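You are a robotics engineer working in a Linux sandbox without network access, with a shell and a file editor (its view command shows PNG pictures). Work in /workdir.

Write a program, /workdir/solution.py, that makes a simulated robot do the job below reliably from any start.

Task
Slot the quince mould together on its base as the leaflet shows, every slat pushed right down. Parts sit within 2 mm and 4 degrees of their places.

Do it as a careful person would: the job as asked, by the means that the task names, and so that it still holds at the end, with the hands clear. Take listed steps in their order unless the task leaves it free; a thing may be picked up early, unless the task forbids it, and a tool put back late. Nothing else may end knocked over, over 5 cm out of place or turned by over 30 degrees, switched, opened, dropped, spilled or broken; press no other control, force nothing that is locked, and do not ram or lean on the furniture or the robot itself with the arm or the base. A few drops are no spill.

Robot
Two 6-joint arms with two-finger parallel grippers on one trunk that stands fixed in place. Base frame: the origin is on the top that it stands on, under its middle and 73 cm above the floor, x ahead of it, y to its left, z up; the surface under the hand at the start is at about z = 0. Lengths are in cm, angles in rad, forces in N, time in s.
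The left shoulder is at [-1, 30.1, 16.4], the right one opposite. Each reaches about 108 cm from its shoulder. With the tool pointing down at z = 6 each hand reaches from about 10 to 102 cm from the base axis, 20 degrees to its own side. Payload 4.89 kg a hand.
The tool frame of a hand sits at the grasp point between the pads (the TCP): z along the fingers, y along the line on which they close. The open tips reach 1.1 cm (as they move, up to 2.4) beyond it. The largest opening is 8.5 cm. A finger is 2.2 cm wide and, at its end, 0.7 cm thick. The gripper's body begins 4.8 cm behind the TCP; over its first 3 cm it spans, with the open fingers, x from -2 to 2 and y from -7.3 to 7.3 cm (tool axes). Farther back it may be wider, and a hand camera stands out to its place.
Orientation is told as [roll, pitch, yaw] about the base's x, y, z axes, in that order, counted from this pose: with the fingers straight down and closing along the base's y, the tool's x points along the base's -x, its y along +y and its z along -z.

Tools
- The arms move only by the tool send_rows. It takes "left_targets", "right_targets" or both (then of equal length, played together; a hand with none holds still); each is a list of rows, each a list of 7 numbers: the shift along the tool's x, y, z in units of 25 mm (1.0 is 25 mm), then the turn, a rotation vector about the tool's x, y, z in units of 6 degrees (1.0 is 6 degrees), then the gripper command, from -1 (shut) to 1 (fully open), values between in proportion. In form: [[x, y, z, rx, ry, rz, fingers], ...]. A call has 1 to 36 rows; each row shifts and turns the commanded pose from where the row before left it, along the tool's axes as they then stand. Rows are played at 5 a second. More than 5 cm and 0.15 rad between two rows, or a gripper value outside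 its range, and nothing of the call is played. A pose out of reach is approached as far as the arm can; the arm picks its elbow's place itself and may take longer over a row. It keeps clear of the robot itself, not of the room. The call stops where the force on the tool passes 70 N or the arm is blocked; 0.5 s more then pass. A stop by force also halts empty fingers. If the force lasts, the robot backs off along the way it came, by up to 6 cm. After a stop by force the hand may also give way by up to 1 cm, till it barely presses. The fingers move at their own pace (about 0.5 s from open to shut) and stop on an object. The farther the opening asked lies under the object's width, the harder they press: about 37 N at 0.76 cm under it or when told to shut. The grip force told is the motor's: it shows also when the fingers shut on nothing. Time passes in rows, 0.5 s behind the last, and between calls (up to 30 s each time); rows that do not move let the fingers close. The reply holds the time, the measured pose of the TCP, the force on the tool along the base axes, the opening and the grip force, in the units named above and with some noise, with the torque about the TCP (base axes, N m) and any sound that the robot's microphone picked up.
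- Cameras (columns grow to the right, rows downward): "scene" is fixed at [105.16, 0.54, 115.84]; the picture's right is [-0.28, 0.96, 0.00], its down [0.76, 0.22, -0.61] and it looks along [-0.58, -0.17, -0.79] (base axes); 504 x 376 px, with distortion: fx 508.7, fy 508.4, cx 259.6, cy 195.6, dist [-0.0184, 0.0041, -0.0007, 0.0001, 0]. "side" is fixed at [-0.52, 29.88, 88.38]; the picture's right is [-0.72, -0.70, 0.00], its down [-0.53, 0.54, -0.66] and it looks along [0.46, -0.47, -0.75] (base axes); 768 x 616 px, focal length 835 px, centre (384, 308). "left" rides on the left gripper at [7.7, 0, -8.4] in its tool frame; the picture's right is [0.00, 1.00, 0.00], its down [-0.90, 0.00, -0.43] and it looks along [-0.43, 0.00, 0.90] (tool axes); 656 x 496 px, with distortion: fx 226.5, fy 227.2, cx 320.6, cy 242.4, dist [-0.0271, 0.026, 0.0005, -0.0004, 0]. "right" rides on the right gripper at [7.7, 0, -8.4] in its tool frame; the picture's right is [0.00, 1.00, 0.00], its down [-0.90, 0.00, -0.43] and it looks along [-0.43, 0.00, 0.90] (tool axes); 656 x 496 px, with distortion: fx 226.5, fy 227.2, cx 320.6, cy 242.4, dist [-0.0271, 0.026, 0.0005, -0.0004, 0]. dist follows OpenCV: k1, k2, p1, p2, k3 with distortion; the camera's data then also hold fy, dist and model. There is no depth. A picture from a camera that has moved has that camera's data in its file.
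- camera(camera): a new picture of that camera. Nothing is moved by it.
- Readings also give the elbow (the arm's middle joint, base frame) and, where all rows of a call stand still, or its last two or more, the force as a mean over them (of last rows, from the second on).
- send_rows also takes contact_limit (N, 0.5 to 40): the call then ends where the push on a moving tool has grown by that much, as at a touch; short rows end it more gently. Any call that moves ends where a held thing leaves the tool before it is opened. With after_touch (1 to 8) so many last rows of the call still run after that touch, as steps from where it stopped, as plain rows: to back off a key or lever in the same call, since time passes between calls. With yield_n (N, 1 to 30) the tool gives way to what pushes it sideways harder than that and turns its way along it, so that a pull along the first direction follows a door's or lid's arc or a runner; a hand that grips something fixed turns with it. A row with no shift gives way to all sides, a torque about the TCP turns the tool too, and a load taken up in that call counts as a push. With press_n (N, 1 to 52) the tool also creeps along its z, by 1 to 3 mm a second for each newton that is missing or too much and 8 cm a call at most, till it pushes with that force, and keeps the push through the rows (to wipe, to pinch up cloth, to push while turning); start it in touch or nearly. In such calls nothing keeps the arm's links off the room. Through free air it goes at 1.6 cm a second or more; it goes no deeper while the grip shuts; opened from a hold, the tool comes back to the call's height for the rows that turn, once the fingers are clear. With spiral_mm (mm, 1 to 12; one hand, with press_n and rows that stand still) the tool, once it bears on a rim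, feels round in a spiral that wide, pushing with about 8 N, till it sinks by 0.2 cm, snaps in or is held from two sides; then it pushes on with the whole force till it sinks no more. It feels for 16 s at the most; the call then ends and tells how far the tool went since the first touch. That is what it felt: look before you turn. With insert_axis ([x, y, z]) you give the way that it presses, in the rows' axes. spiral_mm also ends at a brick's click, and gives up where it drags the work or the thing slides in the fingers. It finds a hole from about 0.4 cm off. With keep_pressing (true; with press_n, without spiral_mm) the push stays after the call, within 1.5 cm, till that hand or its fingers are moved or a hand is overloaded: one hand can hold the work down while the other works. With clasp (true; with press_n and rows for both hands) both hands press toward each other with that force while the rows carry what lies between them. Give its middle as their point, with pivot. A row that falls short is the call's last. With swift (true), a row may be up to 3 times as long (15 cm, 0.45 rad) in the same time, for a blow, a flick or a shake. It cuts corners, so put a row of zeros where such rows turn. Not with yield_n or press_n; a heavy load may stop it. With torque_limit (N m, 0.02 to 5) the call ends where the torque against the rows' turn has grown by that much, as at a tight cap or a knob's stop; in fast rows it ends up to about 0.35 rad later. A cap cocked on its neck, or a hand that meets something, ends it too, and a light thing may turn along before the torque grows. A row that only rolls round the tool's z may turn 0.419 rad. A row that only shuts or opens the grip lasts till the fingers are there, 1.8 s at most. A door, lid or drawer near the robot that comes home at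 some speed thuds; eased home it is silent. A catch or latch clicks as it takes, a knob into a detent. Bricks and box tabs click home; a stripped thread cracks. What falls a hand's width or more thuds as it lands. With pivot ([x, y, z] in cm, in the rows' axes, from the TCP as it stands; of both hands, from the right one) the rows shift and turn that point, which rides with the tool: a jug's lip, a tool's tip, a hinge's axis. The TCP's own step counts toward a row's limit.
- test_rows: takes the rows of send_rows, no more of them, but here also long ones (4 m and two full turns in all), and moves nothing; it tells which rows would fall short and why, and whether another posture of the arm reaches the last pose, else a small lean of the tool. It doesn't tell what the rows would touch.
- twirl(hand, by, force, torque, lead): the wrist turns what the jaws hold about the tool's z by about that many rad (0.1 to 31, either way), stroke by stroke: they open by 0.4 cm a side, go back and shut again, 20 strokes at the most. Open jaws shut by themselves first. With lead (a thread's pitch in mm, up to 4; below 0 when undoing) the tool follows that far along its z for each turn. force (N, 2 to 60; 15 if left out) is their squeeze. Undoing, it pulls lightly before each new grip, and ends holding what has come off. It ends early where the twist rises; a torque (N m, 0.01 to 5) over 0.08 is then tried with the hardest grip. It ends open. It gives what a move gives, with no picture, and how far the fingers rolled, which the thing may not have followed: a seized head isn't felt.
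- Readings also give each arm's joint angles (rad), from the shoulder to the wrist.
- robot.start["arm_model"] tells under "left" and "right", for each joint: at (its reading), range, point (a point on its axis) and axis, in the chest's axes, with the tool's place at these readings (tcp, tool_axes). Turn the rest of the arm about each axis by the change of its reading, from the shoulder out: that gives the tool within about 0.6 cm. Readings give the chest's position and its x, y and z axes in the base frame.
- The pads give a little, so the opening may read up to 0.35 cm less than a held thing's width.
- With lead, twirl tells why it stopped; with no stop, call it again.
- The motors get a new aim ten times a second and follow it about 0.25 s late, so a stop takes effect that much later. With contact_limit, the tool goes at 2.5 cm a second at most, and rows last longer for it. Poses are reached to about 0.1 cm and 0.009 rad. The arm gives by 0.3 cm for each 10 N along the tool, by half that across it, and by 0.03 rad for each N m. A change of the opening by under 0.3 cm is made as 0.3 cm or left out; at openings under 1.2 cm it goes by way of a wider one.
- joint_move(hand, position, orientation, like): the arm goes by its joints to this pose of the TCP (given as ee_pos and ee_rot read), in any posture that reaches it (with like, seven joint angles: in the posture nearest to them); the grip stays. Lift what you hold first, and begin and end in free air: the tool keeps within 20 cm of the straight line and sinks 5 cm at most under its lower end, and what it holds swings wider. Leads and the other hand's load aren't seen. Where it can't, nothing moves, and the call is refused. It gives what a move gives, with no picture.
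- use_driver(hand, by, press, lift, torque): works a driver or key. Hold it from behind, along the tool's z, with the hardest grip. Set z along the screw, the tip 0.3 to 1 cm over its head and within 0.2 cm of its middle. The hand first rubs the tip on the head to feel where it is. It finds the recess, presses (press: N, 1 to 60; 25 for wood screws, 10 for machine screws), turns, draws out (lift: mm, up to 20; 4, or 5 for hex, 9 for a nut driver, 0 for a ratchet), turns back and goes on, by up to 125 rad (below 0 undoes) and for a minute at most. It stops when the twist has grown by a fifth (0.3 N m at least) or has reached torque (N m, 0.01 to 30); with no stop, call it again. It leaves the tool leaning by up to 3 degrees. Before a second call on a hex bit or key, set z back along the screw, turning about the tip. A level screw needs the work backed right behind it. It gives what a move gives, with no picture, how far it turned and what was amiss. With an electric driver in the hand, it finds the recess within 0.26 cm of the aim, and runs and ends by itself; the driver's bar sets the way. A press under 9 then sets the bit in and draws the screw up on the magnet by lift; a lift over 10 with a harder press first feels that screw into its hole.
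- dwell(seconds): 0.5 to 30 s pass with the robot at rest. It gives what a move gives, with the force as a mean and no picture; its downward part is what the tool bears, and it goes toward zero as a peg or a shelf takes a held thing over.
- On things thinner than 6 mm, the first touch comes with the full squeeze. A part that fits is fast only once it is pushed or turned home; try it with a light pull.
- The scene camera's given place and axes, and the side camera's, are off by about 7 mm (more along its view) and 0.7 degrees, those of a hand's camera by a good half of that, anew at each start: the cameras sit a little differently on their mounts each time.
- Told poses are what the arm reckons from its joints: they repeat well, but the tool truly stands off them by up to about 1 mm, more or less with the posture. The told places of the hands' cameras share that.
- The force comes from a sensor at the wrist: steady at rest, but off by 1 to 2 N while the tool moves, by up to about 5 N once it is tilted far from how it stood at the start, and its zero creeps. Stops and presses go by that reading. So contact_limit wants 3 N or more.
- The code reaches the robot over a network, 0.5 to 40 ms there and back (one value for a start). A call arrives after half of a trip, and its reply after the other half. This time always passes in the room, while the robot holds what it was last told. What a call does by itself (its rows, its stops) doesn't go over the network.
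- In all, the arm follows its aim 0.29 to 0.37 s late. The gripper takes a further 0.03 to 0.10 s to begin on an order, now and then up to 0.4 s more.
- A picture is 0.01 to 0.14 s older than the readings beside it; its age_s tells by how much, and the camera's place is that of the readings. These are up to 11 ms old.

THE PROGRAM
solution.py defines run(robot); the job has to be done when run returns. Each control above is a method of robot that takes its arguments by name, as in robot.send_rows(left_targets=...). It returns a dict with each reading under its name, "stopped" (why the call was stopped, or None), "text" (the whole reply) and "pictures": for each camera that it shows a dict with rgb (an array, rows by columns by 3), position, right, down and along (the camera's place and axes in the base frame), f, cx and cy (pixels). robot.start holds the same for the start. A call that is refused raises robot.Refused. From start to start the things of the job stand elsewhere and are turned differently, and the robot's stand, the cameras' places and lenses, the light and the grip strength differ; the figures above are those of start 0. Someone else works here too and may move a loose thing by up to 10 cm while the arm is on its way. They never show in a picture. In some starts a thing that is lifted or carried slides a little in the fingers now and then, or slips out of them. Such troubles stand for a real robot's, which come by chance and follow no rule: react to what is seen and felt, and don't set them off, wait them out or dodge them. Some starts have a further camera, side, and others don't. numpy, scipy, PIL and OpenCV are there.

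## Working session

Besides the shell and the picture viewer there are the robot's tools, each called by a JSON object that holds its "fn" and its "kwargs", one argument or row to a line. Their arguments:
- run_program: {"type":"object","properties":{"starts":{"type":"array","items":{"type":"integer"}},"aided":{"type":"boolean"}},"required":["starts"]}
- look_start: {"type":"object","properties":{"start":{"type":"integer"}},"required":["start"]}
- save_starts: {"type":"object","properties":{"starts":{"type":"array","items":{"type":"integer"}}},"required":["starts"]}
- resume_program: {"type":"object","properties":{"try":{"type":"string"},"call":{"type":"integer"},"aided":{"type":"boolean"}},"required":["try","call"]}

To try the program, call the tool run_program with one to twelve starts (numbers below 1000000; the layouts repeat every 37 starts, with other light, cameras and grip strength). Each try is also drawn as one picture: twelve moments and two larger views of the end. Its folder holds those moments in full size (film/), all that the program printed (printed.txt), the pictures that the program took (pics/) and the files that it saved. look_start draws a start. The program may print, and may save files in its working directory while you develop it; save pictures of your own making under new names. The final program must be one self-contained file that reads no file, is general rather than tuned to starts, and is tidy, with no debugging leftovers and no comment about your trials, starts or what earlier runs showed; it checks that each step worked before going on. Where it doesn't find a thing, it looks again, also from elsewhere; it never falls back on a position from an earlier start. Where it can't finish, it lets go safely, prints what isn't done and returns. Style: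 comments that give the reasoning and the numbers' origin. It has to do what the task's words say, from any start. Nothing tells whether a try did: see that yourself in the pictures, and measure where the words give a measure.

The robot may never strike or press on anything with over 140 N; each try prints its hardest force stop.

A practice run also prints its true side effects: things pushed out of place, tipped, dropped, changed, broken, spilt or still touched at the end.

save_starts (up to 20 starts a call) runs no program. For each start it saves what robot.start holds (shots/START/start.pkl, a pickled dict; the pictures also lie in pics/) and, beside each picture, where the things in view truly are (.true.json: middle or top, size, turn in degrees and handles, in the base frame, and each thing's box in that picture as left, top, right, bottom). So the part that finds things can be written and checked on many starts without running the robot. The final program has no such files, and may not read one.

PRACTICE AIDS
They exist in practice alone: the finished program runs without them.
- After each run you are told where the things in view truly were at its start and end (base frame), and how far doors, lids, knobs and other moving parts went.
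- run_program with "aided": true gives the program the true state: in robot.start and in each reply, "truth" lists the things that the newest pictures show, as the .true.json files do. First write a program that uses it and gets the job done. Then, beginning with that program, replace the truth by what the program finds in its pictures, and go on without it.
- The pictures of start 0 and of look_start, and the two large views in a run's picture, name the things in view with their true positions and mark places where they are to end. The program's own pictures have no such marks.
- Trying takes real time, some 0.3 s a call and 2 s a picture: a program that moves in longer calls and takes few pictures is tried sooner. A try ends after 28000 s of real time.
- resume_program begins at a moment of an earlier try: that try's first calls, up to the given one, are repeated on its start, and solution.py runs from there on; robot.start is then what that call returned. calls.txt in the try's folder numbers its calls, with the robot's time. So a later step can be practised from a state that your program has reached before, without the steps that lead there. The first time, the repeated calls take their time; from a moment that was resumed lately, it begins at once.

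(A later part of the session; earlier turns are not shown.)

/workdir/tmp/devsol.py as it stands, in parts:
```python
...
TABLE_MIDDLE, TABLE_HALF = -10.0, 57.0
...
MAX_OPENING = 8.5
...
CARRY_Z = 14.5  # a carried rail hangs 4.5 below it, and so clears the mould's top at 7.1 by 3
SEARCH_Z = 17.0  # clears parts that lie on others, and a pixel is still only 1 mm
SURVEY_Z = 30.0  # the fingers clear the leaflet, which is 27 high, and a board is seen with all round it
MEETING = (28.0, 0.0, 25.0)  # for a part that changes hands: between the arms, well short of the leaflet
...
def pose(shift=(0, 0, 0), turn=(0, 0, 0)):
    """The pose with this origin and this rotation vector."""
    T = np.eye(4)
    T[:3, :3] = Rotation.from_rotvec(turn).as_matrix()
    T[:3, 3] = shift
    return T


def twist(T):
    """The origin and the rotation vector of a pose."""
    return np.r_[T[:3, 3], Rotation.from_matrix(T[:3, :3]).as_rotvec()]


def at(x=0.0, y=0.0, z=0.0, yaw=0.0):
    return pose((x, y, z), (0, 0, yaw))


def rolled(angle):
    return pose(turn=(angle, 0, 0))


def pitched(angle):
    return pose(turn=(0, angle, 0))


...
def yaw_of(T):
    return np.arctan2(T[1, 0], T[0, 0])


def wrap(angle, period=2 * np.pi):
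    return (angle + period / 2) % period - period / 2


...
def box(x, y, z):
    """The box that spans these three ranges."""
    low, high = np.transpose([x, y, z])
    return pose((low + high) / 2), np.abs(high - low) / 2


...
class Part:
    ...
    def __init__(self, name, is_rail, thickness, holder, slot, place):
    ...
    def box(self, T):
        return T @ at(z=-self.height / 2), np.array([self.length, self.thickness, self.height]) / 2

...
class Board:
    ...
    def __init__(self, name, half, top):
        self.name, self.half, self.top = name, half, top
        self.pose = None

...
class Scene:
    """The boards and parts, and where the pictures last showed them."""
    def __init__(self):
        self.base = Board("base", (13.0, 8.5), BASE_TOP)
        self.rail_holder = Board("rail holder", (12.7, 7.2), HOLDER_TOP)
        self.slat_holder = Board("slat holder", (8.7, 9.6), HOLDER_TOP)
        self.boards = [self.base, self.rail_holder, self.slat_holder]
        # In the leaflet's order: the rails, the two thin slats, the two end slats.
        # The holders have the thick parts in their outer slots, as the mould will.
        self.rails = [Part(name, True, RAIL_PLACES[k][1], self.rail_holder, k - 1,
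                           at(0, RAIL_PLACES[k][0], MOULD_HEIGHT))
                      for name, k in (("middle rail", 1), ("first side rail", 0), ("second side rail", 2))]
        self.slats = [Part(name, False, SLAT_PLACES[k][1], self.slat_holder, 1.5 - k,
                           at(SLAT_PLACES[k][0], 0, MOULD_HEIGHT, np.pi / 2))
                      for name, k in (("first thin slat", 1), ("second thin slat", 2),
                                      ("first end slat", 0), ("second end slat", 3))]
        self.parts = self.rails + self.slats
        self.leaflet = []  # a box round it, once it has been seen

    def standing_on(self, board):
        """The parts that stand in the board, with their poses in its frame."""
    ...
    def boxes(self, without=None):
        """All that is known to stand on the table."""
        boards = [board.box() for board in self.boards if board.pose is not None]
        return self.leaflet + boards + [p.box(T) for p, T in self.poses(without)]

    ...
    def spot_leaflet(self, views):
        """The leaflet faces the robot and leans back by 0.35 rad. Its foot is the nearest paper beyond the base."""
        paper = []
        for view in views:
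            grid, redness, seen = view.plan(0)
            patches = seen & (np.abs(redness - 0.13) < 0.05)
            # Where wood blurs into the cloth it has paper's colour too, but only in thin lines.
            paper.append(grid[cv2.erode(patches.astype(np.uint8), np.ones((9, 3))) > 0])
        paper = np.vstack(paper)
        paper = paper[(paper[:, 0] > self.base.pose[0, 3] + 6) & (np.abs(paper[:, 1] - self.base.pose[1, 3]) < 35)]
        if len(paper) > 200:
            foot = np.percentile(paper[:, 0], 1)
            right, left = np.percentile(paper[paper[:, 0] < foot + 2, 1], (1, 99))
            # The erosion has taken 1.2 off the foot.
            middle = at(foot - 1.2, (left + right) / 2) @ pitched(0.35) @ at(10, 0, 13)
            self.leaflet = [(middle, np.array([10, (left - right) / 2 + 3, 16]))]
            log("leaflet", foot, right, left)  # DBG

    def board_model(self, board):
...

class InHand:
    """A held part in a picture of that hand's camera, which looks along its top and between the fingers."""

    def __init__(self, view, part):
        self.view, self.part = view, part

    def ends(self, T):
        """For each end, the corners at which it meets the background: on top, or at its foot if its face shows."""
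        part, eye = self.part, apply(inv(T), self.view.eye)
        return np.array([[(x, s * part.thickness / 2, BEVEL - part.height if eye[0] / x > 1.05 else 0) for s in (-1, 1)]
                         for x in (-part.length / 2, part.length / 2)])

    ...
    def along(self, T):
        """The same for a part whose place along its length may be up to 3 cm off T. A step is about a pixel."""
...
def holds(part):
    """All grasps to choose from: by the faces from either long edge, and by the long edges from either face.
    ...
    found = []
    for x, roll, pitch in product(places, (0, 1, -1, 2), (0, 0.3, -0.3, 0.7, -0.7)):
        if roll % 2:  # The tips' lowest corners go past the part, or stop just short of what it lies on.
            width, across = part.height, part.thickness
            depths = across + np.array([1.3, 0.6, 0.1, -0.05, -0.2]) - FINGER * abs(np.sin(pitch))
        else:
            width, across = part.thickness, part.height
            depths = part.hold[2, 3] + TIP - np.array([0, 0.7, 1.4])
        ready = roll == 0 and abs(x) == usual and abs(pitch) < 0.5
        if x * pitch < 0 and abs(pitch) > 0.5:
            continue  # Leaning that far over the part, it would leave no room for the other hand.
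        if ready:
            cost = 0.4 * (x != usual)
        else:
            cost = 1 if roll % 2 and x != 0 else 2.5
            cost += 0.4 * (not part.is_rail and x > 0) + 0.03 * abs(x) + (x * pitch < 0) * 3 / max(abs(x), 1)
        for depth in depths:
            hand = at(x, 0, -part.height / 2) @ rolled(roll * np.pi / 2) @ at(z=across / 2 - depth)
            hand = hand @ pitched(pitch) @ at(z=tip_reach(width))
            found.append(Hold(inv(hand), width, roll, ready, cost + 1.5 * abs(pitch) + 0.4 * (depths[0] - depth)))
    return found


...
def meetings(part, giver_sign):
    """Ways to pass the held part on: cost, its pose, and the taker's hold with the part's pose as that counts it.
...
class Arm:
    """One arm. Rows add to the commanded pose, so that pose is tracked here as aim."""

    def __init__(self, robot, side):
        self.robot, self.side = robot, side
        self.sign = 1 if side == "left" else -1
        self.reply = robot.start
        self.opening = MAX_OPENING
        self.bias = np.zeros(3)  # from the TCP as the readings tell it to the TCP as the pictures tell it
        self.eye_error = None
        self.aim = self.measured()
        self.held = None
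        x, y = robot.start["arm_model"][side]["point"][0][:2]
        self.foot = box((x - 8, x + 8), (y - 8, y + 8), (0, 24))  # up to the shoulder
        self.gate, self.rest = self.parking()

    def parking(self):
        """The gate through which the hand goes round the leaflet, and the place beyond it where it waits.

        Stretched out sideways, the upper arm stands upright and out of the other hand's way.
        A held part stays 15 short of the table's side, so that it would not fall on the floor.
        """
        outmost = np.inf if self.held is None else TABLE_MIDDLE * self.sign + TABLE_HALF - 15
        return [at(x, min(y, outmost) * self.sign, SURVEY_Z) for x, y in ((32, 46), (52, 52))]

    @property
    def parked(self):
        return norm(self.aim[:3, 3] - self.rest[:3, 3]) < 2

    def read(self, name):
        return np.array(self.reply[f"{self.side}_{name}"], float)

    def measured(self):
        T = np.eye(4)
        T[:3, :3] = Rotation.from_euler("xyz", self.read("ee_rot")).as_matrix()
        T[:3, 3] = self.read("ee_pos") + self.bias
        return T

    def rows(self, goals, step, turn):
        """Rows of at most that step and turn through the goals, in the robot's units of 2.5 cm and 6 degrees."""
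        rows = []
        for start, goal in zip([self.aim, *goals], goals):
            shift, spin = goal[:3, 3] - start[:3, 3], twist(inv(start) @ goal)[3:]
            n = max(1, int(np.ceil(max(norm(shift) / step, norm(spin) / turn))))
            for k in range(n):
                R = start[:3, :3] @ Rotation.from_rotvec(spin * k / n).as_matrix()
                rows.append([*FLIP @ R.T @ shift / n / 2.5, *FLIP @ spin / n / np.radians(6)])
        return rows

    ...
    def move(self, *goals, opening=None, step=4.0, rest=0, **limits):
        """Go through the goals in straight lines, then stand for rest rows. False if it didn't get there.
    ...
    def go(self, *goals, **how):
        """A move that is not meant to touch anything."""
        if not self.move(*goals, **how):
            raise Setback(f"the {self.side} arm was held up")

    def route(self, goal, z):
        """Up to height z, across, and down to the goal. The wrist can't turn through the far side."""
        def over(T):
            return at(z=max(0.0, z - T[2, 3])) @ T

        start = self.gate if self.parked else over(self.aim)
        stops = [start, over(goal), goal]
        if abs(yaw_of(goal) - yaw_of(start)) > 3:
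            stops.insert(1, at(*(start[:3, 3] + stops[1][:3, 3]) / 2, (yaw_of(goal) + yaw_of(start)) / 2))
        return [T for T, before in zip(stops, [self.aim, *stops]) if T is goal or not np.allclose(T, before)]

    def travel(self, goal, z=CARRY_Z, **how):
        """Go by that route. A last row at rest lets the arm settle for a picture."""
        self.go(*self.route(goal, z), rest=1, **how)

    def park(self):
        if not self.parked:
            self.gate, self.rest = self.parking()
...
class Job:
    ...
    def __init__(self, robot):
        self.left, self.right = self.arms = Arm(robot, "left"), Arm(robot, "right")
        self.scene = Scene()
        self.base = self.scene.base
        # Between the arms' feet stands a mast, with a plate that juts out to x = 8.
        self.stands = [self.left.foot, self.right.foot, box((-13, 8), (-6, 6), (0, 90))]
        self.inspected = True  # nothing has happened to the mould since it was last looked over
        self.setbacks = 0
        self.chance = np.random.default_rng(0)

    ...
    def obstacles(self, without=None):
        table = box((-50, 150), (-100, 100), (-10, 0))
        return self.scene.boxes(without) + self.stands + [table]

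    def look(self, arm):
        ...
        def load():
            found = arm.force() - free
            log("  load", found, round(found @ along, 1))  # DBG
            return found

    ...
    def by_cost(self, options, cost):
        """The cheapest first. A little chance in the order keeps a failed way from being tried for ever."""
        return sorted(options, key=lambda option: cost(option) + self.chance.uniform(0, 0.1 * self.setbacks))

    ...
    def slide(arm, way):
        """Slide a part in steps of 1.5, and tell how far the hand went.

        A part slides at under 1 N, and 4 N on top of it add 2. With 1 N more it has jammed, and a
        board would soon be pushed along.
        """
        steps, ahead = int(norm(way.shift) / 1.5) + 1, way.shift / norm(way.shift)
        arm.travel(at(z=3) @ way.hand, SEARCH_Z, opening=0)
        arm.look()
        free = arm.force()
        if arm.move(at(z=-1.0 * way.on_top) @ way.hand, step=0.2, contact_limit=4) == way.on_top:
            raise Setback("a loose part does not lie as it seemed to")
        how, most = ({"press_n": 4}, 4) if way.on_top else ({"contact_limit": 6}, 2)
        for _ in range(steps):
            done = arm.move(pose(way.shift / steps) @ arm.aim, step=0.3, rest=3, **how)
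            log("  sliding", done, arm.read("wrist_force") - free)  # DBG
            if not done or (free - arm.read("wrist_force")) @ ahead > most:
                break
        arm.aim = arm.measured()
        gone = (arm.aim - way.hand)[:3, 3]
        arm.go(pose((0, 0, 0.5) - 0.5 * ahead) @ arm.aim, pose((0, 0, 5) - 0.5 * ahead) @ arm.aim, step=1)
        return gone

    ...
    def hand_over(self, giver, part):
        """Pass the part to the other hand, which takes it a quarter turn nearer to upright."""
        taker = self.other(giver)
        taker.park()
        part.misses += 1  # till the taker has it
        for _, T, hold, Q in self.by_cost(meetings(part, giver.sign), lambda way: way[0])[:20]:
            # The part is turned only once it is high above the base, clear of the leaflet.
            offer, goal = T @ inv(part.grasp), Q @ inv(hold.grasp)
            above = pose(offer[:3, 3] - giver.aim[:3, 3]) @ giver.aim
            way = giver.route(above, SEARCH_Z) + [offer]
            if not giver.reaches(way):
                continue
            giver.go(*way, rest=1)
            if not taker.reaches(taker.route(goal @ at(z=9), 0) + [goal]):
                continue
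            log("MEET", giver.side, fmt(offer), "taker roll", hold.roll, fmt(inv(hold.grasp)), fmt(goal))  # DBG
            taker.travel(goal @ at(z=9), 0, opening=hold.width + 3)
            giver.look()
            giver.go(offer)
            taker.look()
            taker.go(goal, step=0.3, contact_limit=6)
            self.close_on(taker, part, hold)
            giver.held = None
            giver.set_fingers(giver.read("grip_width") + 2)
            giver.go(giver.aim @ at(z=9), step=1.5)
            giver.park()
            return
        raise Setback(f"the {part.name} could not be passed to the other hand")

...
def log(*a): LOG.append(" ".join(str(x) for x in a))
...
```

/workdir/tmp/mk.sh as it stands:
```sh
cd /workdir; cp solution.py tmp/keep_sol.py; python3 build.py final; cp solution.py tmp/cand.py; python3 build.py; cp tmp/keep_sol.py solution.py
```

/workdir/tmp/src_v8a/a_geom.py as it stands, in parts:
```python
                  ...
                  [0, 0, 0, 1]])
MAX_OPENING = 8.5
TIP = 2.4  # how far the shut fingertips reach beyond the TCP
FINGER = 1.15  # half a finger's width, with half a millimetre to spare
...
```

```bash
cd /workdir && python3 - <<'E'
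def sub(p,old,new):
    s=open(p).read(); assert s.count(old)==1,(p,old,s.count(old)); open(p,'w').write(s.replace(old,new))
# back to the earlier in-hand model
a=open('tmp/src_v8a/b_scene.py').read(); p='src/b_scene.py'; s=open(p).read()
open(p,'w').write(s[:s.index('class InHand:')]+a[a.index('class InHand:'):])

# only the usual hold is ready
sub('src/c_find.py','''        ready = roll == 0 and abs(x) == usual and abs(pitch) < 0.5
        if x * pitch < 0 and abs(pitch) > 0.5:
            continue  # Leaning that far over the part, it would leave no room for the other hand.
        if ready:
            cost = 0.4 * (x != usual)
        else:
            cost = 1 if roll % 2 and x != 0 else 2.5
''','''        # From any other place on the part, the camera could not tell well where it ends.
        ready, cost = roll == 0 and x == usual and abs(pitch) < 0.5, 0
        if x * pitch < 0 and abs(pitch) > 0.5:
            continue  # Leaning that far over the part, it would leave no room for the other hand.
        if not ready:
            cost = 1 if roll % 2 and x != 0 else 2.5
''')

# the leaflet
sub('src/b_scene.py','''        self.leaflet = []  # a box round it, once it has been seen
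''','''        self.leaflet = []  # a box round it, once it has been seen
        self.fence = 40.0  # a hand that keeps short of this x can't touch the leaflet
''')
sub('src/b_scene.py','''        if len(paper) > 200:
            foot = np.percentile(paper[:, 0], 1)
            right, left = np.percentile(paper[paper[:, 0] < foot + 2, 1], (1, 99))
            # The erosion has taken 1.2 off the foot.
            middle = at(foot - 1.2, (left + right) / 2) @ pitched(0.35) @ at(10, 0, 13)
            self.leaflet = [(middle, np.array([10, (left - right) / 2 + 3, 16]))]
            log("leaflet", foot, right, left)  # DBG
''','''        if len(paper) < 200:
            return
        foot = np.percentile(paper[:, 0], 1)
        right, left = np.percentile(paper[paper[:, 0] < foot + 2, 1], (1, 99))
        log("leaflet", foot, right, left)  # DBG
        # It is 42 wide, and what is not seen of that may be on either side. The erosion has taken 1.2 off the foot.
        if left - right > 30 or not self.leaflet:
            middle = at(foot - 1.2, (left + right) / 2) @ pitched(0.35) @ at(10, 0, 13)
            self.leaflet, self.fence = [(middle, np.array([10, 42 - min(left - right, 40) / 2, 16]))], foot - 5
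''')

# the arm
p='src/d_arm.py'; s=open(p).read()
old=s[s.index("    def __init__(self, robot, side):"):s.index("    @property\n    def parked")]
sub(p,old,'''    def __init__(self, robot, side, scene):
        self.robot, self.side, self.scene = robot, side, scene
        self.sign = 1 if side == "left" else -1
        self.reply = robot.start
        self.opening = MAX_OPENING
        self.bias = np.zeros(3)  # from the TCP as the readings tell it to the TCP as the pictures tell it
        self.eye_error = None
        self.aim = self.measured()
        self.held = None
        x, y = robot.start["arm_model"][side]["point"][0][:2]
        self.foot = box((x - 8, x + 8), (y - 8, y + 8), (0, 24))  # up to the shoulder

    @property
    def rest(self):
        """Where the hand waits. Stretched out beside the leaflet, the arm is out of the other one's way.

        With a part it waits near, low and 15 short of the table's side, so that the part could not fall far.
        """
        if self.held is None:
            return at(52, 52 * self.sign, SURVEY_Z)
        return at(30, TABLE_MIDDLE + (TABLE_HALF - 15) * self.sign, SEARCH_Z)

''')
sub(p,'''    def rows(self, goals, step, turn):''','''    def yaw(self):
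        """The hand's yaw as the wrist counts it, on past a half turn. The first and last joint tell it roughly."""
        joints = self.read("joint angles")
        rough = self.sign * (joints[-1] - joints[0])
        return rough + wrap(yaw_of(self.aim) - rough)

    def rows(self, goals, step, turn):''')
s=open(p).read()
old=s[s.index("    def route(self, goal, z):"):s.index("    def travel(self")]
sub(p,old,'''    def route(self, goal, z):
        """Up to height z, across, and down to the goal.

        A place that may be beside the leaflet is left and reached by way of x = 32, which is before it.
        The wrist can't turn through the far side, so a turn of half a round or more is split.
        """
        def way_out(T):
            over = at(z=max(0.0, z - T[2, 3])) @ T
            return [over, at(32 - T[0, 3]) @ over if T[0, 3] > self.scene.fence and z <= SURVEY_Z else over]

        out, back = way_out(self.aim), way_out(goal)[::-1]
        start, end = np.r_[out[1][:3, 3], self.yaw()], np.r_[back[0][:3, 3], yaw_of(goal)]
        between = np.linspace(start, end, 2 + int(abs(end[3] - start[3]) / 3))[1:-1]
        stops = [*out, *(at(*stop) for stop in between), *back]
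        return [T for T, before in zip(stops, [self.aim, *stops]) if not np.allclose(T, before)] + [goal]

''')
sub(p,'''            self.gate, self.rest = self.parking()
            self.go(*self.route(self.gate, CARRY_Z + 6), self.rest)
''','''            self.go(*self.route(self.rest, SEARCH_Z))
''')

p='src/e_task.py'
sub(p,'''        self.left, self.right = self.arms = Arm(robot, "left"), Arm(robot, "right")
        self.scene = Scene()
        self.base = self.scene.base
''','''        self.scene = Scene()
        self.base = self.scene.base
        self.left, self.right = self.arms = Arm(robot, "left", self.scene), Arm(robot, "right", self.scene)
''')
sub(p,'''        table = box((-50, 150), (-100, 100), (-10, 0))
        return self.scene.boxes(without) + self.stands + [table]
''','''        """What a free hand must keep off, including the place where the other one waits with a part."""
        table = box((-50, 150), (-100, 100), (-10, 0))
        waiting = [(arm.rest @ at(z=30), np.array([14, 10, 36])) for arm in self.arms if arm.held is not None]
        return self.scene.boxes(without) + self.stands + [table] + waiting
''')
sub(p,'''        for _, T, hold, Q in self.by_cost(meetings(part, giver.sign), lambda way: way[0])[:20]:
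            # The part is turned only once it is high above the base, clear of the leaflet.
            offer, goal = T @ inv(part.grasp), Q @ inv(hold.grasp)
            above = pose(offer[:3, 3] - giver.aim[:3, 3]) @ giver.aim
            way = giver.route(above, SEARCH_Z) + [offer]
''','''        # On the way there the hand turns only as far as keeps the wrist off its end, so the part sweeps little.
        arrival = at(yaw=np.clip(giver.yaw(), -2, 2) - giver.yaw()) @ giver.aim
        arrival[:3, 3] = MEETING
        giver.travel(arrival, SEARCH_Z)
        for _, T, hold, Q in self.by_cost(meetings(part, giver.sign), lambda way: way[0])[:20]:
            offer, goal = T @ inv(part.grasp), Q @ inv(hold.grasp)
            way = giver.route(offer, 0)
''')
sub(p,'''        A part slides at under 1 N, and 4 N on top of it add 2. With 1 N more it has jammed, and a
        board would soon be pushed along.
''','''        A part slides at 0.7 N or less, and 4 N on top of it add 2. With 0.5 N more in the mean of two steps,
        it has jammed or takes a board along.
''')
sub(p,'''        how, most = ({"press_n": 4}, 4) if way.on_top else ({"contact_limit": 6}, 2)
        for _ in range(steps):
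            done = arm.move(pose(way.shift / steps) @ arm.aim, step=0.3, rest=3, **how)
            log("  sliding", done, arm.read("wrist_force") - free)  # DBG
            if not done or (free - arm.read("wrist_force")) @ ahead > most:
                break
''','''        how, pushes = {"press_n": 4} if way.on_top else {"contact_limit": 6}, []
        for _ in range(steps):
            done = arm.move(pose(way.shift / steps) @ arm.aim, step=0.3, rest=3, **how)
            log("  sliding", done, arm.read("wrist_force") - free)  # DBG
            pushes.append((free - arm.read("wrist_force")) @ ahead)
            if not done or np.mean(pushes[-2:]) > 1.2 + 2 * way.on_top:
                break
''')
E
sh tmp/mk.sh; cd tmp; python3 - <<'E'
from devsol import *
sc=Scene()
for part in (sc.slats[0],sc.slats[2],sc.rails[0]):
  for sign in (1,):
    seen=set()
    for h in holds(part):
        g=inv(h.grasp); key=(h.roll,round(g[0,3]),round(twist(inv(rolled(h.roll*np.pi/2))@g)[4],1))
        if h.ready or key in seen or abs(key[2])>0.1: continue
        seen.add(key); part.grasp,part.width=h.grasp,h.width
        W=sorted(meetings(part,sign),key=lambda w:w[0])
        print(part.name,key,'cost %.1f'%h.cost,len(W),[(round(float(c),1),hh.ready,round(np.degrees(yaw_of(T@g))),round(np.degrees(yaw_of(Q@inv(hh.grasp))))) for c,T,hh,Q in W[:4]])
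E
```

```text
first thin slat (1, 2, np.float64(0.0)) cost 1.5 144 [(0.6, True, 180, 0), (0.6, True, -163, 17), (0.6, True, 163, -17), (0.9, True, 180, 0)]
first thin slat (-1, 2, np.float64(0.0)) cost 1.5 144 [(0.6, True, 0, 180), (0.6, True, 17, -163), (0.6, True, -17, 163), (0.9, True, 0, 180)]
first thin slat (2, 2, np.float64(0.0)) cost 3.0 240 [(1.1, False, 0, 0), (1.1, False, 0, 0), (1.2, False, 17, 17), (1.2, False, -17, -17)]
first thin slat (0, -2, np.float64(0.0)) cost 2.6 240 [(1.5, False, 0, 0), (1.5, False, 0, 0), (1.6, False, 17, 17), (1.6, False, -17, -17)]
first thin slat (1, -2, np.float64(0.0)) cost 1.1 144 [(1.1, True, -163, -163), (1.1, True, 163, 163), (1.3, True, 180, 180), (1.4, True, -163, -163)]
first thin slat (-1, -2, np.float64(0.0)) cost 1.1 144 [(0.0, True, 0, 0), (0.1, True, 17, 17), (0.1, True, -17, -17), (0.3, True, 0, 0)]
first thin slat (2, -2, np.float64(0.0)) cost 2.6 240 [(1.5, False, 0, 0), (1.5, False, 0, 0), (1.6, False, 17, 17), (1.6, False, -17, -17)]
first thin slat (0, 4, np.float64(0.0)) cost 3.0 300 [(1.1, False, 0, 0), (1.1, False, 0, 0), (1.2, False, 17, 17), (1.2, False, -17, -17)]
first thin slat (1, 4, np.float64(0.0)) cost 1.5 156 [(0.6, True, 180, 0), (0.6, True, -163, 17), (0.6, True, 163, -17), (0.9, True, 180, 0)]
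first thin slat (-1, 4, np.float64(0.0)) cost 1.5 156 [(0.6, True, 0, 180), (0.6, True, 17, -163), (0.6, True, -17, 163), (0.9, True, 0, 180)]
first thin slat (2, 4, np.float64(0.0)) cost 3.0 300 [(1.1, False, 0, 0), (1.1, False, 0, 0), (1.2, False, 17, 17), (1.2, False, -17, -17)]
first thin slat (0, -4, np.float64(0.0)) cost 2.6 300 [(1.5, False, 0, 0), (1.5, False, 0, 0), (1.6, False, 17, 17), (1.6, False, -17, -17)]
first thin slat (1, -4, np.float64(0.0)) cost 1.1 156 [(1.1, True, -163, -163), (1.1, True, 163, 163), (1.3, True, 180, 180), (1.4, True, -163, -163)]
first thin slat (-1, -4, np.float64(0.0)) cost 1.1 156 [(0.0, True, 0, 0), (0.1, True, 17, 17), (0.1, True, -17, -17), (0.3, True, 0, 0)]
first thin slat (2, -4, np.float64(0.0)) cost 2.6 300 [(1.5, False, 0, 0), (1.5, False, 0, 0), (1.6, False, 17, 17), (1.6, False, -17, -17)]
first end slat (1, 2, np.float64(0.0)) cost 1.5 144 [(0.6, True, 180, 0), (0.6, True, -163, 17), (0.6, True, 163, -17), (0.9, True, 180, 0)]
first end slat (-1, 2, np.float64(0.0)) cost 1.5 144 [(0.6, True, 0, 180), (0.6, True, 17, -163), (0.6, True, -17, 163), (0.9, True, 0, 180)]
first end slat (2, 2, np.float64(0.0)) cost 3.0 240 [(1.1, False, 0, 0), (1.1, False, 0, 0), (1.2, False, 17, 17), (1.2, False, -17, -17)]
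first end slat (0, -2, np.float64(0.0)) cost 2.6 240 [(1.5, False, 0, 0), (1.5, False, 0, 0), (1.6, False, 17, 17), (1.6, False, -17, -17)]
first end slat (1, -2, np.float64(0.0)) cost 1.1 144 [(1.1, True, -163, -163), (1.1, True, 163, 163), (1.3, True, 180, 180), (1.4, True, -163, -163)]
first end slat (-1, -2, np.float64(0.0)) cost 1.1 144 [(0.0, True, 0, 0), (0.1, True, 17, 17), (0.1, True, -17, -17), (0.3, True, 0, 0)]
first end slat (2, -2, np.float64(0.0)) cost 2.6 240 [(1.5, False, 0, 0), (1.5, False, 0, 0), (1.6, False, 17, 17), (1.6, False, -17, -17)]
first end slat (0, 4, np.float64(0.0)) cost 3.0 300 [(1.1, False, 0, 0), (1.1, False, 0, 0), (1.2, False, 17, 17), (1.2, False, -17, -17)]
first end slat (1, 4, np.float64(0.0)) cost 1.5 156 [(0.6, True, 180, 0), (0.6, True, -163, 17), (0.6, True, 163, -17), (0.9, True, 180, 0)]
first end slat (-1, 4, np.float64(0.0)) cost 1.5 156 [(0.6, True, 0, 180), (0.6, True, 17, -163), (0.6, True, -17, 163), (0.9, True, 0, 180)]
first end slat (2, 4, np.float64(0.0)) cost 3.0 300 [(1.1, False, 0, 0), (1.1, False, 0, 0), (1.2, False, 17, 17), (1.2, False, -17, -17)]
first end slat (0, -4, np.float64(0.0)) cost 2.6 300 [(1.5, False, 0, 0), (1.5, False, 0, 0), (1.6, False, 17, 17), (1.6, False, -17, -17)]
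first end slat (1, -4, np.float64(0.0)) cost 1.1 156 [(1.1, True, -163, -163), (1.1, True, 163, 163), (1.3, True, 180, 180), (1.4, True, -163, -163)]
first end slat (-1, -4, np.float64(0.0)) cost 1.1 156 [(0.0, True, 0, 0), (0.1, True, 17, 17), (0.1, True, -17, -17), (0.3, True, 0, 0)]
first end slat (2, -4, np.float64(0.0)) cost 2.6 300 [(1.5, False, 0, 0), (1.5, False, 0, 0), (1.6, False, 17, 17), (1.6, False, -17, -17)]
middle rail (1, 0, np.float64(0.0)) cost 2.5 312 [(2.7, False, 0, 0), (2.7, False, 0, 0), (2.7, False, 0, 0), (2.7, False, 0, 0)]
middle rail (-1, 0, np.float64(0.0)) cost 2.5 312 [(2.7, np.False_, 0, 0), (2.7, np.False_, 0, 0), (2.7, np.False_, 0, 0), (2.7, np.False_, 0, 0)]
middle rail (2, 0, np.float64(0.0)) cost 2.5 600 [(1.2, False, 0, 0), (1.2, False, 0, 0), (1.2, False, 0, 0), (1.2, False, 0, 0)]
middle rail (0, -6, np.float64(0.0)) cost 2.7 480 [(1.2, False, 0, 0), (1.2, False, 0, 0), (1.3, False, 17, 17), (1.3, False, -17, -17)]
middle rail (1, -6, np.float64(0.0)) cost 1.2 252 [(0.6, True, 180, 0), (0.6, True, -163, 17), (0.6, True, 163, -17), (0.9, True, 180, 0)]
middle rail (-1, -6, np.float64(0.0)) cost 1.2 252 [(0.0, True, 0, 0), (0.1, True, 17, 17), (0.1, True, -17, -17), (0.3, True, 0, 0)]
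middle rail (2, -6, np.float64(0.0)) cost 2.7 480 [(1.2, False, 0, 0), (1.2, False, 0, 0), (1.3, False, 17, 17), (1.3, False, -17, -17)]
middle rail (0, 6, np.float64(0.0)) cost 2.7 480 [(1.2, False, 0, 0), (1.2, False, 0, 0), (1.3, False, 17, 17), (1.3, False, -17, -17)]
middle rail (1, 6, np.float64(0.0)) cost 1.2 252 [(0.6, True, 180, 0), (0.6, True, -163, 17), (0.6, True, 163, -17), (0.9, True, 180, 0)]
middle rail (-1, 6, np.float64(0.0)) cost 1.2 252 [(0.0, True, 0, 0), (0.1, True, 17, 17), (0.1, True, -17, -17), (0.3, True, 0, 0)]
middle rail (2, 6, np.float64(0.0)) cost 2.7 480 [(1.2, False, 0, 0), (1.2, False, 0, 0), (1.3, False, 17, 17), (1.3, False, -17, -17)]
middle rail (0, -7, np.float64(0.0)) cost 2.7 540 [(1.2, False, 0, 0), (1.2, False, 0, 0), (1.3, False, 17, 17), (1.3, False, -17, -17)]
middle rail (1, -7, np.float64(0.0)) cost 1.2 264 [(0.6, True, 180, 0), (0.6, True, -163, 17), (0.6, True, 163, -17), (0.9, True, 180, 0)]
middle rail (-1, -7, np.float64(0.0)) cost 1.2 264 [(0.0, True, 0, 0), (0.1, True, 17, 17), (0.1, True, -17, -17), (0.3, True, 0, 0)]
middle rail (2, -7, np.float64(0.0)) cost 2.7 540 [(1.2, False, 0, 0), (1.2, False, 0, 0), (1.3, False, 17, 17), (1.3, False, -17, -17)]
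middle rail (0, 7, np.float64(0.0)) cost 2.7 540 [(1.2, False, 0, 0), (1.2, False, 0, 0), (1.3, False, 17, 17), (1.3, False, -17, -17)]
middle rail (1, 7, np.float64(0.0)) cost 1.2 264 [(0.6, True, 180, 0), (0.6, True, -163, 17), (0.6, True, 163, -17), (0.9, True, 180, 0)]
middle rail (-1, 7, np.float64(0.0)) cost 1.2 264 [(0.0, True, 0, 0), (0.1, True, 17, 17), (0.1, True, -17, -17), (0.3, True, 0, 0)]
middle rail (2, 7, np.float64(0.0)) cost 2.7 540 [(1.2, False, 0, 0), (1.2, False, 0, 0), (1.3, False, 17, 17), (1.3, False, -17, -17)]
```

```bash
cd /workdir && python3 - <<'E'
import pickle,glob,numpy as np
for f in sorted(glob.glob('/workdir/shots/*/start.pkl'))[:40:4]:
    s=pickle.load(open(f,'rb')); out=[]
    for a,sg in (('left',1),('right',-1)):
        p=np.array(s['arm_model'][a]['point'][0][:2]); d=np.array(s[a+'_ee_pos'][:2])-p
        out.append((p.round(1),round(float(np.hypot(*d)),1),round(float(-sg*s[a+'_joint angles'][0]-np.arctan2(d[1],d[0])),3)))
    print(out)
def sub(p,old,new):
    s=open(p).read(); assert s.count(old)==1,(p,old,s.count(old)); open(p,'w').write(s.replace(old,new))
sub('src/d_arm.py','''        A place that may be beside the leaflet is left and reached by way of x = 32, which is before it.
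        The wrist can't turn through the far side, so a turn of half a round or more is split.
''','''        A place that may be beside the leaflet is left and reached by way of x = 32, which is before it.
        The wrist turns just under half a round either way from the arm's heading, and not through the far side.
''')
sub('src/d_arm.py','''        start, end = np.r_[out[1][:3, 3], self.yaw()], np.r_[back[0][:3, 3], yaw_of(goal)]
''','''        heading = np.arctan2(*(goal - self.foot[0])[1::-1, 3])
        start, end = np.r_[out[1][:3, 3], self.yaw()], np.r_[back[0][:3, 3], heading + wrap(yaw_of(goal) - heading)]
''')
E
```

```text
[(array([ 6., 42.]), 57.5, 0.235), (array([  6., -42.]), 48.3, -0.281)]
[(array([ 6., 42.]), 62.0, 0.217), (array([  6., -42.]), 39.2, -0.349)]
[(array([ 6., 42.]), 64.1, 0.213), (array([  6., -42.]), 52.4, -0.259)]
[(array([ 6., 42.]), 67.9, 0.199), (array([  6., -42.]), 43.4, -0.311)]
[(array([ 6., 42.]), 62.6, 0.215), (array([  6., -42.]), 39.9, -0.342)]
[(array([ 6., 42.]), 62.6, 0.215), (array([  6., -42.]), 35.2, -0.39)]
[(array([ 6., 42.]), 69.0, 0.194), (array([  6., -42.]), 42.3, -0.322)]
[(array([ 6., 42.]), 64.7, 0.21), (array([  6., -42.]), 48.1, -0.282)]
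[(array([ 6., 42.]), 59.0, 0.229), (array([  6., -42.]), 51.1, -0.266)]
[(array([ 6., 42.]), 69.8, 0.193), (array([  6., -42.]), 52.8, -0.257)]
```

```bash
cd /workdir && python3 - <<'E'
import pickle
s=pickle.load(open('/workdir/shots/0/start.pkl','rb')); print(s['arm_model']['left']['point'][:3], s['arm_model']['right']['point'][:3])
def sub(p,old,new):
    s=open(p).read(); assert s.count(old)==1,(p,old,s.count(old)); open(p,'w').write(s.replace(old,new))
sub('src/d_arm.py','''        heading = np.arctan2(*(goal - self.foot[0])[1::-1, 3])
''','''        heading = np.arctan2(goal[1, 3] - SHOULDER[1] * self.sign, goal[0, 3] - SHOULDER[0])
''')
sub('src/a_geom.py','''MAX_OPENING = 8.5
''','''SHOULDER = (-1.0, 30.1)  # the left one
MAX_OPENING = 8.5
''')
E
cat src/d_arm.py | sed -n 1,125p; python3 build.py drop "{rng.choice([0,1,2]), rng.choice([3,4]), rng.choice([5,6])}" b "(4,7)"
```

```text
[[6.0, 42.0, 0.0], [-0.99, 30.1, 0.0], [-0.99, 30.1, 0.0]] [[6.0, -42.0, 0.0], [12.57, -29.86, 0.0], [12.57, -29.86, 0.0]]


# ------------------------------------------------------------------ the arms
class Arm:
    """One arm. Rows add to the commanded pose, so that pose is tracked here as aim."""

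    def __init__(self, robot, side, scene):
        self.robot, self.side, self.scene = robot, side, scene
        self.sign = 1 if side == "left" else -1
        self.reply = robot.start
        self.opening = MAX_OPENING
        self.bias = np.zeros(3)  # from the TCP as the readings tell it to the TCP as the pictures tell it
        self.eye_error = None
        self.aim = self.measured()
        self.held = None
        x, y = robot.start["arm_model"][side]["point"][0][:2]
        self.foot = box((x - 8, x + 8), (y - 8, y + 8), (0, 24))  # up to the shoulder

    @property
    def rest(self):
        """Where the hand waits. Stretched out beside the leaflet, the arm is out of the other one's way.

        With a part it waits near, low and 15 short of the table's side, so that the part could not fall far.
        """
        if self.held is None:
            return at(52, 52 * self.sign, SURVEY_Z)
        return at(30, TABLE_MIDDLE + (TABLE_HALF - 15) * self.sign, SEARCH_Z)

    @property
    def parked(self):
        return norm(self.aim[:3, 3] - self.rest[:3, 3]) < 2

    def read(self, name):
        return np.array(self.reply[f"{self.side}_{name}"], float)

    def measured(self):
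        T = np.eye(4)
        T[:3, :3] = Rotation.from_euler("xyz", self.read("ee_rot")).as_matrix()
        T[:3, 3] = self.read("ee_pos") + self.bias
        return T

    def yaw(self):
        """The hand's yaw as the wrist counts it, on past a half turn. The first and last joint tell it roughly."""
        joints = self.read("joint angles")
        rough = self.sign * (joints[-1] - joints[0])
        return rough + wrap(yaw_of(self.aim) - rough)

    def rows(self, goals, step, turn):
        """Rows of at most that step and turn through the goals, in the robot's units of 2.5 cm and 6 degrees."""
        rows = []
        for start, goal in zip([self.aim, *goals], goals):
            shift, spin = goal[:3, 3] - start[:3, 3], twist(inv(start) @ goal)[3:]
            n = max(1, int(np.ceil(max(norm(shift) / step, norm(spin) / turn))))
            for k in range(n):
                R = start[:3, :3] @ Rotation.from_rotvec(spin * k / n).as_matrix()
                rows.append([*FLIP @ R.T @ shift / n / 2.5, *FLIP @ spin / n / np.radians(6)])
        return rows

    def targets(self, rows):
        return {f"{self.side}_targets": [[*map(float, row), 2 * self.opening / MAX_OPENING - 1] for row in rows]}

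    def reaches(self, goals):
        """Whether the arm can go through the goals. Nothing moves."""
        try:
            text = self.robot.test_rows(**self.targets(self.rows(goals, 10, 0.4)))["text"]
        except self.robot.Refused:
            return False
        if "short" in text: log("  no reach", self.side, fmt(goals[-1]), text[text.find("(row"):][:70])  # DBG
        return "short" not in text

    def move(self, *goals, opening=None, step=4.0, rest=0, **limits):
        """Go through the goals in straight lines, then stand for rest rows. False if it didn't get there.

        A row may be 5 cm and 0.15 rad at the most, and a call may have 36 of them.
        """
        if opening is not None:
            self.opening = min(opening, MAX_OPENING)
        rows = self.rows(goals, step, 0.13) + [np.zeros(6)] * rest
        self.aim = goals[-1].copy() if goals else self.aim
        for k in range(0, len(rows), 36):
            self.reply = self.robot.send_rows(**self.targets(rows[k:k + 36]), **limits)
            note(self)  # DBG
            if self.reply["stopped"] or "out of reach" in self.reply["text"]:
                self.aim = self.measured()
                self.check_hold()
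                return False
        self.check_hold()
        return True

    def check_hold(self):
        """Shut fingers read zero; on the thinnest part they read 0.6, less up to 0.35 that the pads give."""
        if self.held is not None and self.read("grip_width") < 0.25:
            part, self.held = self.held, None
            part.lose(self.aim)
            raise Setback(f"the {part.name} slipped out of the fingers")

    def go(self, *goals, **how):
        """A move that is not meant to touch anything."""
        if not self.move(*goals, **how):
            raise Setback(f"the {self.side} arm was held up")

    def route(self, goal, z):
        """Up to height z, across, and down to the goal.

        A place that may be beside the leaflet is left and reached by way of x = 32, which is before it.
        The wrist turns just under half a round either way from the arm's heading, and not through the far side.
        """
        def way_out(T):
            over = at(z=max(0.0, z - T[2, 3])) @ T
            return [over, at(32 - T[0, 3]) @ over if T[0, 3] > self.scene.fence and z <= SURVEY_Z else over]

        out, back = way_out(self.aim), way_out(goal)[::-1]
        heading = np.arctan2(goal[1, 3] - SHOULDER[1] * self.sign, goal[0, 3] - SHOULDER[0])
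        start, end = np.r_[out[1][:3, 3], self.yaw()], np.r_[back[0][:3, 3], heading + wrap(yaw_of(goal) - heading)]
        between = np.linspace(start, end, 2 + int(abs(end[3] - start[3]) / 3))[1:-1]
        stops = [*out, *(at(*stop) for stop in between), *back]
        return [T for T, before in zip(stops, [self.aim, *stops]) if not np.allclose(T, before)] + [goal]

    def travel(self, goal, z=CARRY_Z, **how):
        """Go by that route. A last row at rest lets the arm settle for a picture."""
        self.go(*self.route(goal, z), rest=1, **how)

    def park(self):
        if not self.parked:
            self.go(*self.route(self.rest, SEARCH_Z))
```

{"fn": "run_program", "kwargs": {
  "starts": [84,97,99,103,105,108,82,92]
}}

```text
start 84: the program ran to its end; ended at 1526 s after 824 calls; force stops 0; side effects: none; picture: runs/046_start84/film.png
truly, at the start (base frame, cm): mould base middle [22.9, -11.6, 1.3], turned -91.0 degrees; side rail middle [22.6, 21.2, 3.4], turned 0.0 degrees; middle rail middle [22.6, 16.4, 3.4], turned 0.0 degrees; side rail middle [22.6, 11.6, 3.4], turned 0.0 degrees; end slat middle [24.0, -29.8, 3.1], turned 0.0 degrees; thin slat middle [24.0, -34.6, 3.1], turned 0.0 degrees; thin slat middle [24.0, -39.4, 3.1], turned 0.0 degrees; end slat middle [24.0, -44.2, 3.1], turned 0.0 degrees; mould leaflet middle [46.1, -13.7, 13.3], turned -91.0 degrees; rail holder middle [22.6, 16.4, 0.9], turned -90.0 degrees; spinner lid middle [95.0, 3.2, 15.7], turned to -0.0 degrees (shut 0.0, open 100.0)
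truly, at the end (base frame, cm): mould base middle [22.9, -11.7, 1.3], turned -91.0 degrees; side rail middle [28.4, -11.9, 4.5], turned 89.0 degrees; middle rail middle [22.8, -11.8, 4.5], turned 89.0 degrees; side rail middle [17.2, -11.7, 4.5], turned 89.0 degrees; end slat middle [23.0, -2.5, 4.9], turned -1.0 degrees; thin slat middle [22.9, -8.6, 4.9], turned -1.0 degrees; thin slat middle [22.8, -14.9, 4.9], turned 179.0 degrees; end slat middle [22.7, -21.1, 4.9], turned -1.0 degrees; slat holder middle [24.0, -37.1, 0.9], turned -90.0 degrees; mould leaflet middle [46.1, -13.7, 13.3], turned -91.0 degrees
truly, parts that move: spinner lid turns from 0 (shut) to 100 (open) degrees: -0 at the start, -0 to -0 on the way, -0 at the end

start 97: the program ran to its end; ended at 1137 s after 584 calls; force stops 0; side effects: none; picture: runs/046_start97/film.png
truly, at the start (base frame, cm): mould base middle [31.6, -8.8, 1.3], turned -86.0 degrees; side rail middle [32.6, 21.2, 3.4], turned 0.0 degrees; middle rail middle [32.6, 16.4, 3.4], turned 0.0 degrees; side rail middle [32.6, 11.6, 3.4], turned 0.0 degrees; end slat middle [33.0, -29.4, 3.1], turned 5.0 degrees; thin slat middle [33.4, -34.1, 3.1], turned 5.0 degrees; thin slat middle [33.8, -38.9, 3.1], turned 5.0 degrees; end slat middle [34.3, -43.7, 3.1], turned 5.0 degrees; mould leaflet middle [56.2, -11.8, 13.3], turned -91.0 degrees; slat holder middle [33.6, -36.5, 0.9], turned -85.0 degrees; rail holder middle [32.6, 16.4, 0.9], turned -90.0 degrees
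truly, at the end (base frame, cm): mould base middle [31.5, -8.8, 1.3], turned -85.0 degrees; side rail middle [37.1, -8.3, 4.5], turned -85.0 degrees; middle rail middle [31.6, -8.7, 4.5], turned 95.0 degrees; side rail middle [26.0, -9.2, 4.5], turned -86.0 degrees; end slat middle [30.9, 0.5, 4.9], turned 4.0 degrees; thin slat middle [31.3, -5.6, 4.9], turned 5.0 degrees; thin slat middle [31.8, -11.8, 4.9], turned -176.0 degrees; end slat middle [32.3, -18.1, 4.9], turned 5.0 degrees; slat holder middle [33.6, -36.5, 0.9], turned -85.0 degrees

start 99: the program ran to its end; ended at 1130 s after 615 calls; force stops 0; side effects: none; picture: runs/046_start99/film.png
truly, at the start (base frame, cm): mould base middle [31.1, -8.3, 1.3], turned 105.0 degrees; side rail middle [32.6, 21.2, 3.4], turned 0.0 degrees; middle rail middle [32.6, 16.4, 3.4], turned 0.0 degrees; side rail middle [32.6, 11.6, 3.4], turned 0.0 degrees; end slat middle [33.1, -27.8, 3.1], turned -4.0 degrees; thin slat middle [32.8, -32.6, 3.1], turned -4.0 degrees; thin slat middle [32.5, -37.4, 3.1], turned -4.0 degrees; end slat middle [32.2, -42.2, 3.1], turned -4.0 degrees; mould leaflet middle [55.5, -10.0, 13.3], turned -90.0 degrees; rail holder middle [32.6, 16.4, 0.9], turned -90.0 degrees; slat holder middle [32.6, -35.0, 0.9], turned -94.0 degrees
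truly, at the end (base frame, cm): mould base middle [31.1, -7.9, 1.3], turned 104.0 degrees; side rail middle [36.5, -6.5, 4.5], turned -76.0 degrees; middle rail middle [31.1, -7.9, 4.5], turned -76.0 degrees; side rail middle [25.7, -9.2, 4.5], turned -76.0 degrees; end slat middle [28.8, 1.1, 4.9], turned 14.0 degrees; thin slat middle [30.3, -4.8, 4.9], turned 14.0 degrees; thin slat middle [31.8, -10.9, 4.9], turned 14.0 degrees; end slat middle [33.4, -16.9, 4.9], turned 15.0 degrees; slat holder middle [31.7, -36.0, 0.9], turned -91.0 degrees

start 103: the program ran to its end; ended at 770 s after 460 calls; force stops 0; side effects: none; picture: runs/046_start103/film.png
truly, at the start (base frame, cm): mould base middle [35.5, -9.2, 1.3], turned -90.0 degrees; side rail middle [32.6, 21.2, 3.4], turned 0.0 degrees; middle rail middle [32.6, 16.4, 3.4], turned 0.0 degrees; side rail middle [32.6, 11.6, 3.4], turned 0.0 degrees; end slat middle [32.2, -29.9, 3.1], turned -3.0 degrees; thin slat middle [32.0, -34.7, 3.1], turned -3.0 degrees; thin slat middle [31.7, -39.5, 3.1], turned -3.0 degrees; end slat middle [31.4, -44.3, 3.1], turned -3.0 degrees; mould leaflet middle [55.5, -10.0, 13.3], turned -90.0 degrees; slat holder middle [31.8, -37.1, 0.9], turned -93.0 degrees; rail holder middle [32.6, 16.4, 0.9], turned -90.0 degrees
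truly, at the end (base frame, cm): mould base middle [35.5, -9.3, 1.3], turned -90.0 degrees; side rail middle [41.1, -9.3, 4.5], turned 90.0 degrees; middle rail middle [35.5, -9.3, 4.5], turned 90.0 degrees; side rail middle [29.9, -9.3, 4.5], turned 90.0 degrees; end slat middle [35.5, -0.1, 4.9], turned 180.0 degrees; thin slat middle [35.5, -6.3, 4.9], turned 0.0 degrees; thin slat middle [35.5, -12.4, 4.9], turned 0.0 degrees; end slat middle [35.5, -18.7, 4.9], turned 0.0 degrees; slat holder middle [31.8, -37.1, 0.9], turned -93.0 degrees

start 105: the program ran to its end; ended at 1257 s after 669 calls; force stops 0; side effects: none; picture: runs/046_start105/film.png
truly, at the start (base frame, cm): mould base middle [32.7, -9.7, 1.3], turned -103.0 degrees; side rail middle [32.6, 21.2, 3.4], turned 0.0 degrees; middle rail middle [32.6, 16.4, 3.4], turned 0.0 degrees; side rail middle [32.6, 11.6, 3.4], turned 0.0 degrees; end slat middle [32.2, -29.2, 3.1], turned 1.0 degrees; thin slat middle [32.4, -34.0, 3.1], turned 1.0 degrees; thin slat middle [32.5, -38.8, 3.1], turned 1.0 degrees; end slat middle [32.6, -43.6, 3.1], turned 1.0 degrees; mould leaflet middle [55.8, -8.1, 13.3], turned -91.0 degrees; slat holder middle [32.4, -36.4, 0.9], turned -89.0 degrees; rail holder middle [32.6, 16.4, 0.9], turned -90.0 degrees
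truly, at the end (base frame, cm): mould base middle [32.7, -9.7, 1.3], turned -103.0 degrees; side rail middle [27.2, -8.5, 4.5], turned 77.0 degrees; middle rail middle [32.7, -9.8, 4.5], turned 77.0 degrees; side rail middle [38.1, -11.0, 4.5], turned 77.0 degrees; end slat middle [30.6, -18.8, 4.9], turned -13.0 degrees; thin slat middle [32.0, -12.8, 4.9], turned 167.0 degrees; thin slat middle [33.3, -6.8, 4.9], turned -13.0 degrees; end slat middle [34.8, -0.7, 4.9], turned -13.0 degrees; slat holder middle [32.4, -36.5, 0.9], turned -88.0 degrees

start 108: the program ran to its end; ended at 843 s after 491 calls; force stops 0; side effects: none; picture: runs/046_start108/film.png
truly, at the start (base frame, cm): mould base middle [34.9, -10.8, 1.3], turned -94.0 degrees; side rail middle [32.6, 21.2, 3.4], turned 0.0 degrees; middle rail middle [32.6, 16.4, 3.4], turned 0.0 degrees; side rail middle [32.6, 11.6, 3.4], turned 0.0 degrees; end slat middle [32.6, -29.2, 3.1], turned -5.0 degrees; thin slat middle [32.1, -34.0, 3.1], turned -5.0 degrees; thin slat middle [31.7, -38.8, 3.1], turned -5.0 degrees; end slat middle [31.2, -43.6, 3.1], turned -5.0 degrees; mould leaflet middle [56.6, -5.2, 13.3], turned -90.0 degrees; rail holder middle [32.6, 16.4, 0.9], turned -90.0 degrees
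truly, at the end (base frame, cm): mould base middle [34.9, -10.5, 1.3], turned -95.0 degrees; side rail middle [29.2, -10.1, 4.5], turned 86.0 degrees; middle rail middle [34.8, -10.6, 4.5], turned 86.0 degrees; side rail middle [40.4, -11.0, 4.5], turned 86.0 degrees; end slat middle [34.1, -19.9, 4.9], turned -5.0 degrees; thin slat middle [34.6, -13.6, 4.9], turned -5.0 degrees; thin slat middle [35.1, -7.5, 4.9], turned -5.0 degrees; end slat middle [35.6, -1.3, 4.9], turned -5.0 degrees; slat holder middle [31.9, -36.5, 0.9], turned -95.0 degrees

start 82: the program ran to its end; ended at 885 s after 473 calls; force stops 0; side effects: none; picture: runs/046_start82/film.png
truly, at the start (base frame, cm): mould base middle [24.2, -9.1, 1.3], turned -127.0 degrees; side rail middle [27.3, 21.1, 3.4], turned 1.0 degrees; middle rail middle [27.3, 16.3, 3.4], turned 1.0 degrees; side rail middle [27.4, 11.5, 3.4], turned 1.0 degrees; end slat middle [27.6, -29.1, 3.1], turned -2.0 degrees; thin slat middle [27.5, -33.9, 3.1], turned -2.0 degrees; thin slat middle [27.3, -38.7, 3.1], turned -2.0 degrees; end slat middle [27.2, -43.5, 3.1], turned -2.0 degrees; mould leaflet middle [51.4, -9.9, 13.3], turned -91.0 degrees; slat holder middle [27.4, -36.3, 0.9], turned -92.0 degrees; rail holder middle [27.3, 16.3, 0.9], turned -89.0 degrees
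truly, at the end (base frame, cm): mould base middle [24.2, -9.1, 1.3], turned -128.0 degrees; side rail middle [19.7, -5.7, 4.5], turned 53.0 degrees; middle rail middle [24.2, -9.1, 4.5], turned 53.0 degrees; side rail middle [28.6, -12.5, 4.5], turned 53.0 degrees; end slat middle [18.6, -16.6, 4.9], turned -37.0 degrees; thin slat middle [22.3, -11.6, 4.9], turned -37.0 degrees; thin slat middle [26.0, -6.7, 4.9], turned 143.0 degrees; end slat middle [29.8, -1.7, 4.9], turned -37.0 degrees; slat holder middle [27.4, -36.3, 0.9], turned -92.0 degrees

start 92: the program ran to its end; ended at 722 s after 420 calls; force stops 0; side effects: none; picture: runs/046_start92/film.png
truly, at the start (base frame, cm): mould base middle [27.8, -12.0, 1.3], turned -95.0 degrees; side rail middle [27.6, 21.2, 3.4], turned 0.0 degrees; middle rail middle [27.6, 16.4, 3.4], turned 0.0 degrees; side rail middle [27.6, 11.6, 3.4], turned 0.0 degrees; end slat middle [29.0, -29.8, 3.1], turned 0.0 degrees; thin slat middle [29.0, -34.6, 3.1], turned 0.0 degrees; thin slat middle [29.0, -39.4, 3.1], turned 0.0 degrees; end slat middle [29.0, -44.2, 3.1], turned 0.0 degrees; mould leaflet middle [50.5, -10.0, 13.3], turned -90.0 degrees
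truly, at the end (base frame, cm): mould base middle [27.8, -12.1, 1.3], turned -95.0 degrees; side rail middle [22.3, -11.6, 4.5], turned 85.0 degrees; middle rail middle [27.8, -12.1, 4.5], turned 85.0 degrees; side rail middle [33.4, -12.6, 4.5], turned 85.0 degrees; end slat middle [29.0, -29.8, 3.1], turned 0.0 degrees; thin slat middle [13.8, -32.5, 1.3], turned -2.0 degrees; thin slat middle [29.0, -39.4, 3.1], turned 0.0 degrees; end slat middle [29.0, -44.2, 3.1], turned 0.0 degrees; slat holder middle [29.0, -37.0, 0.9], turned -90.0 degrees
Not done: the first thin slat lies where no hand can get at it. Not in place: first thin slat, second thin slat, first end slat, second end slat.
```

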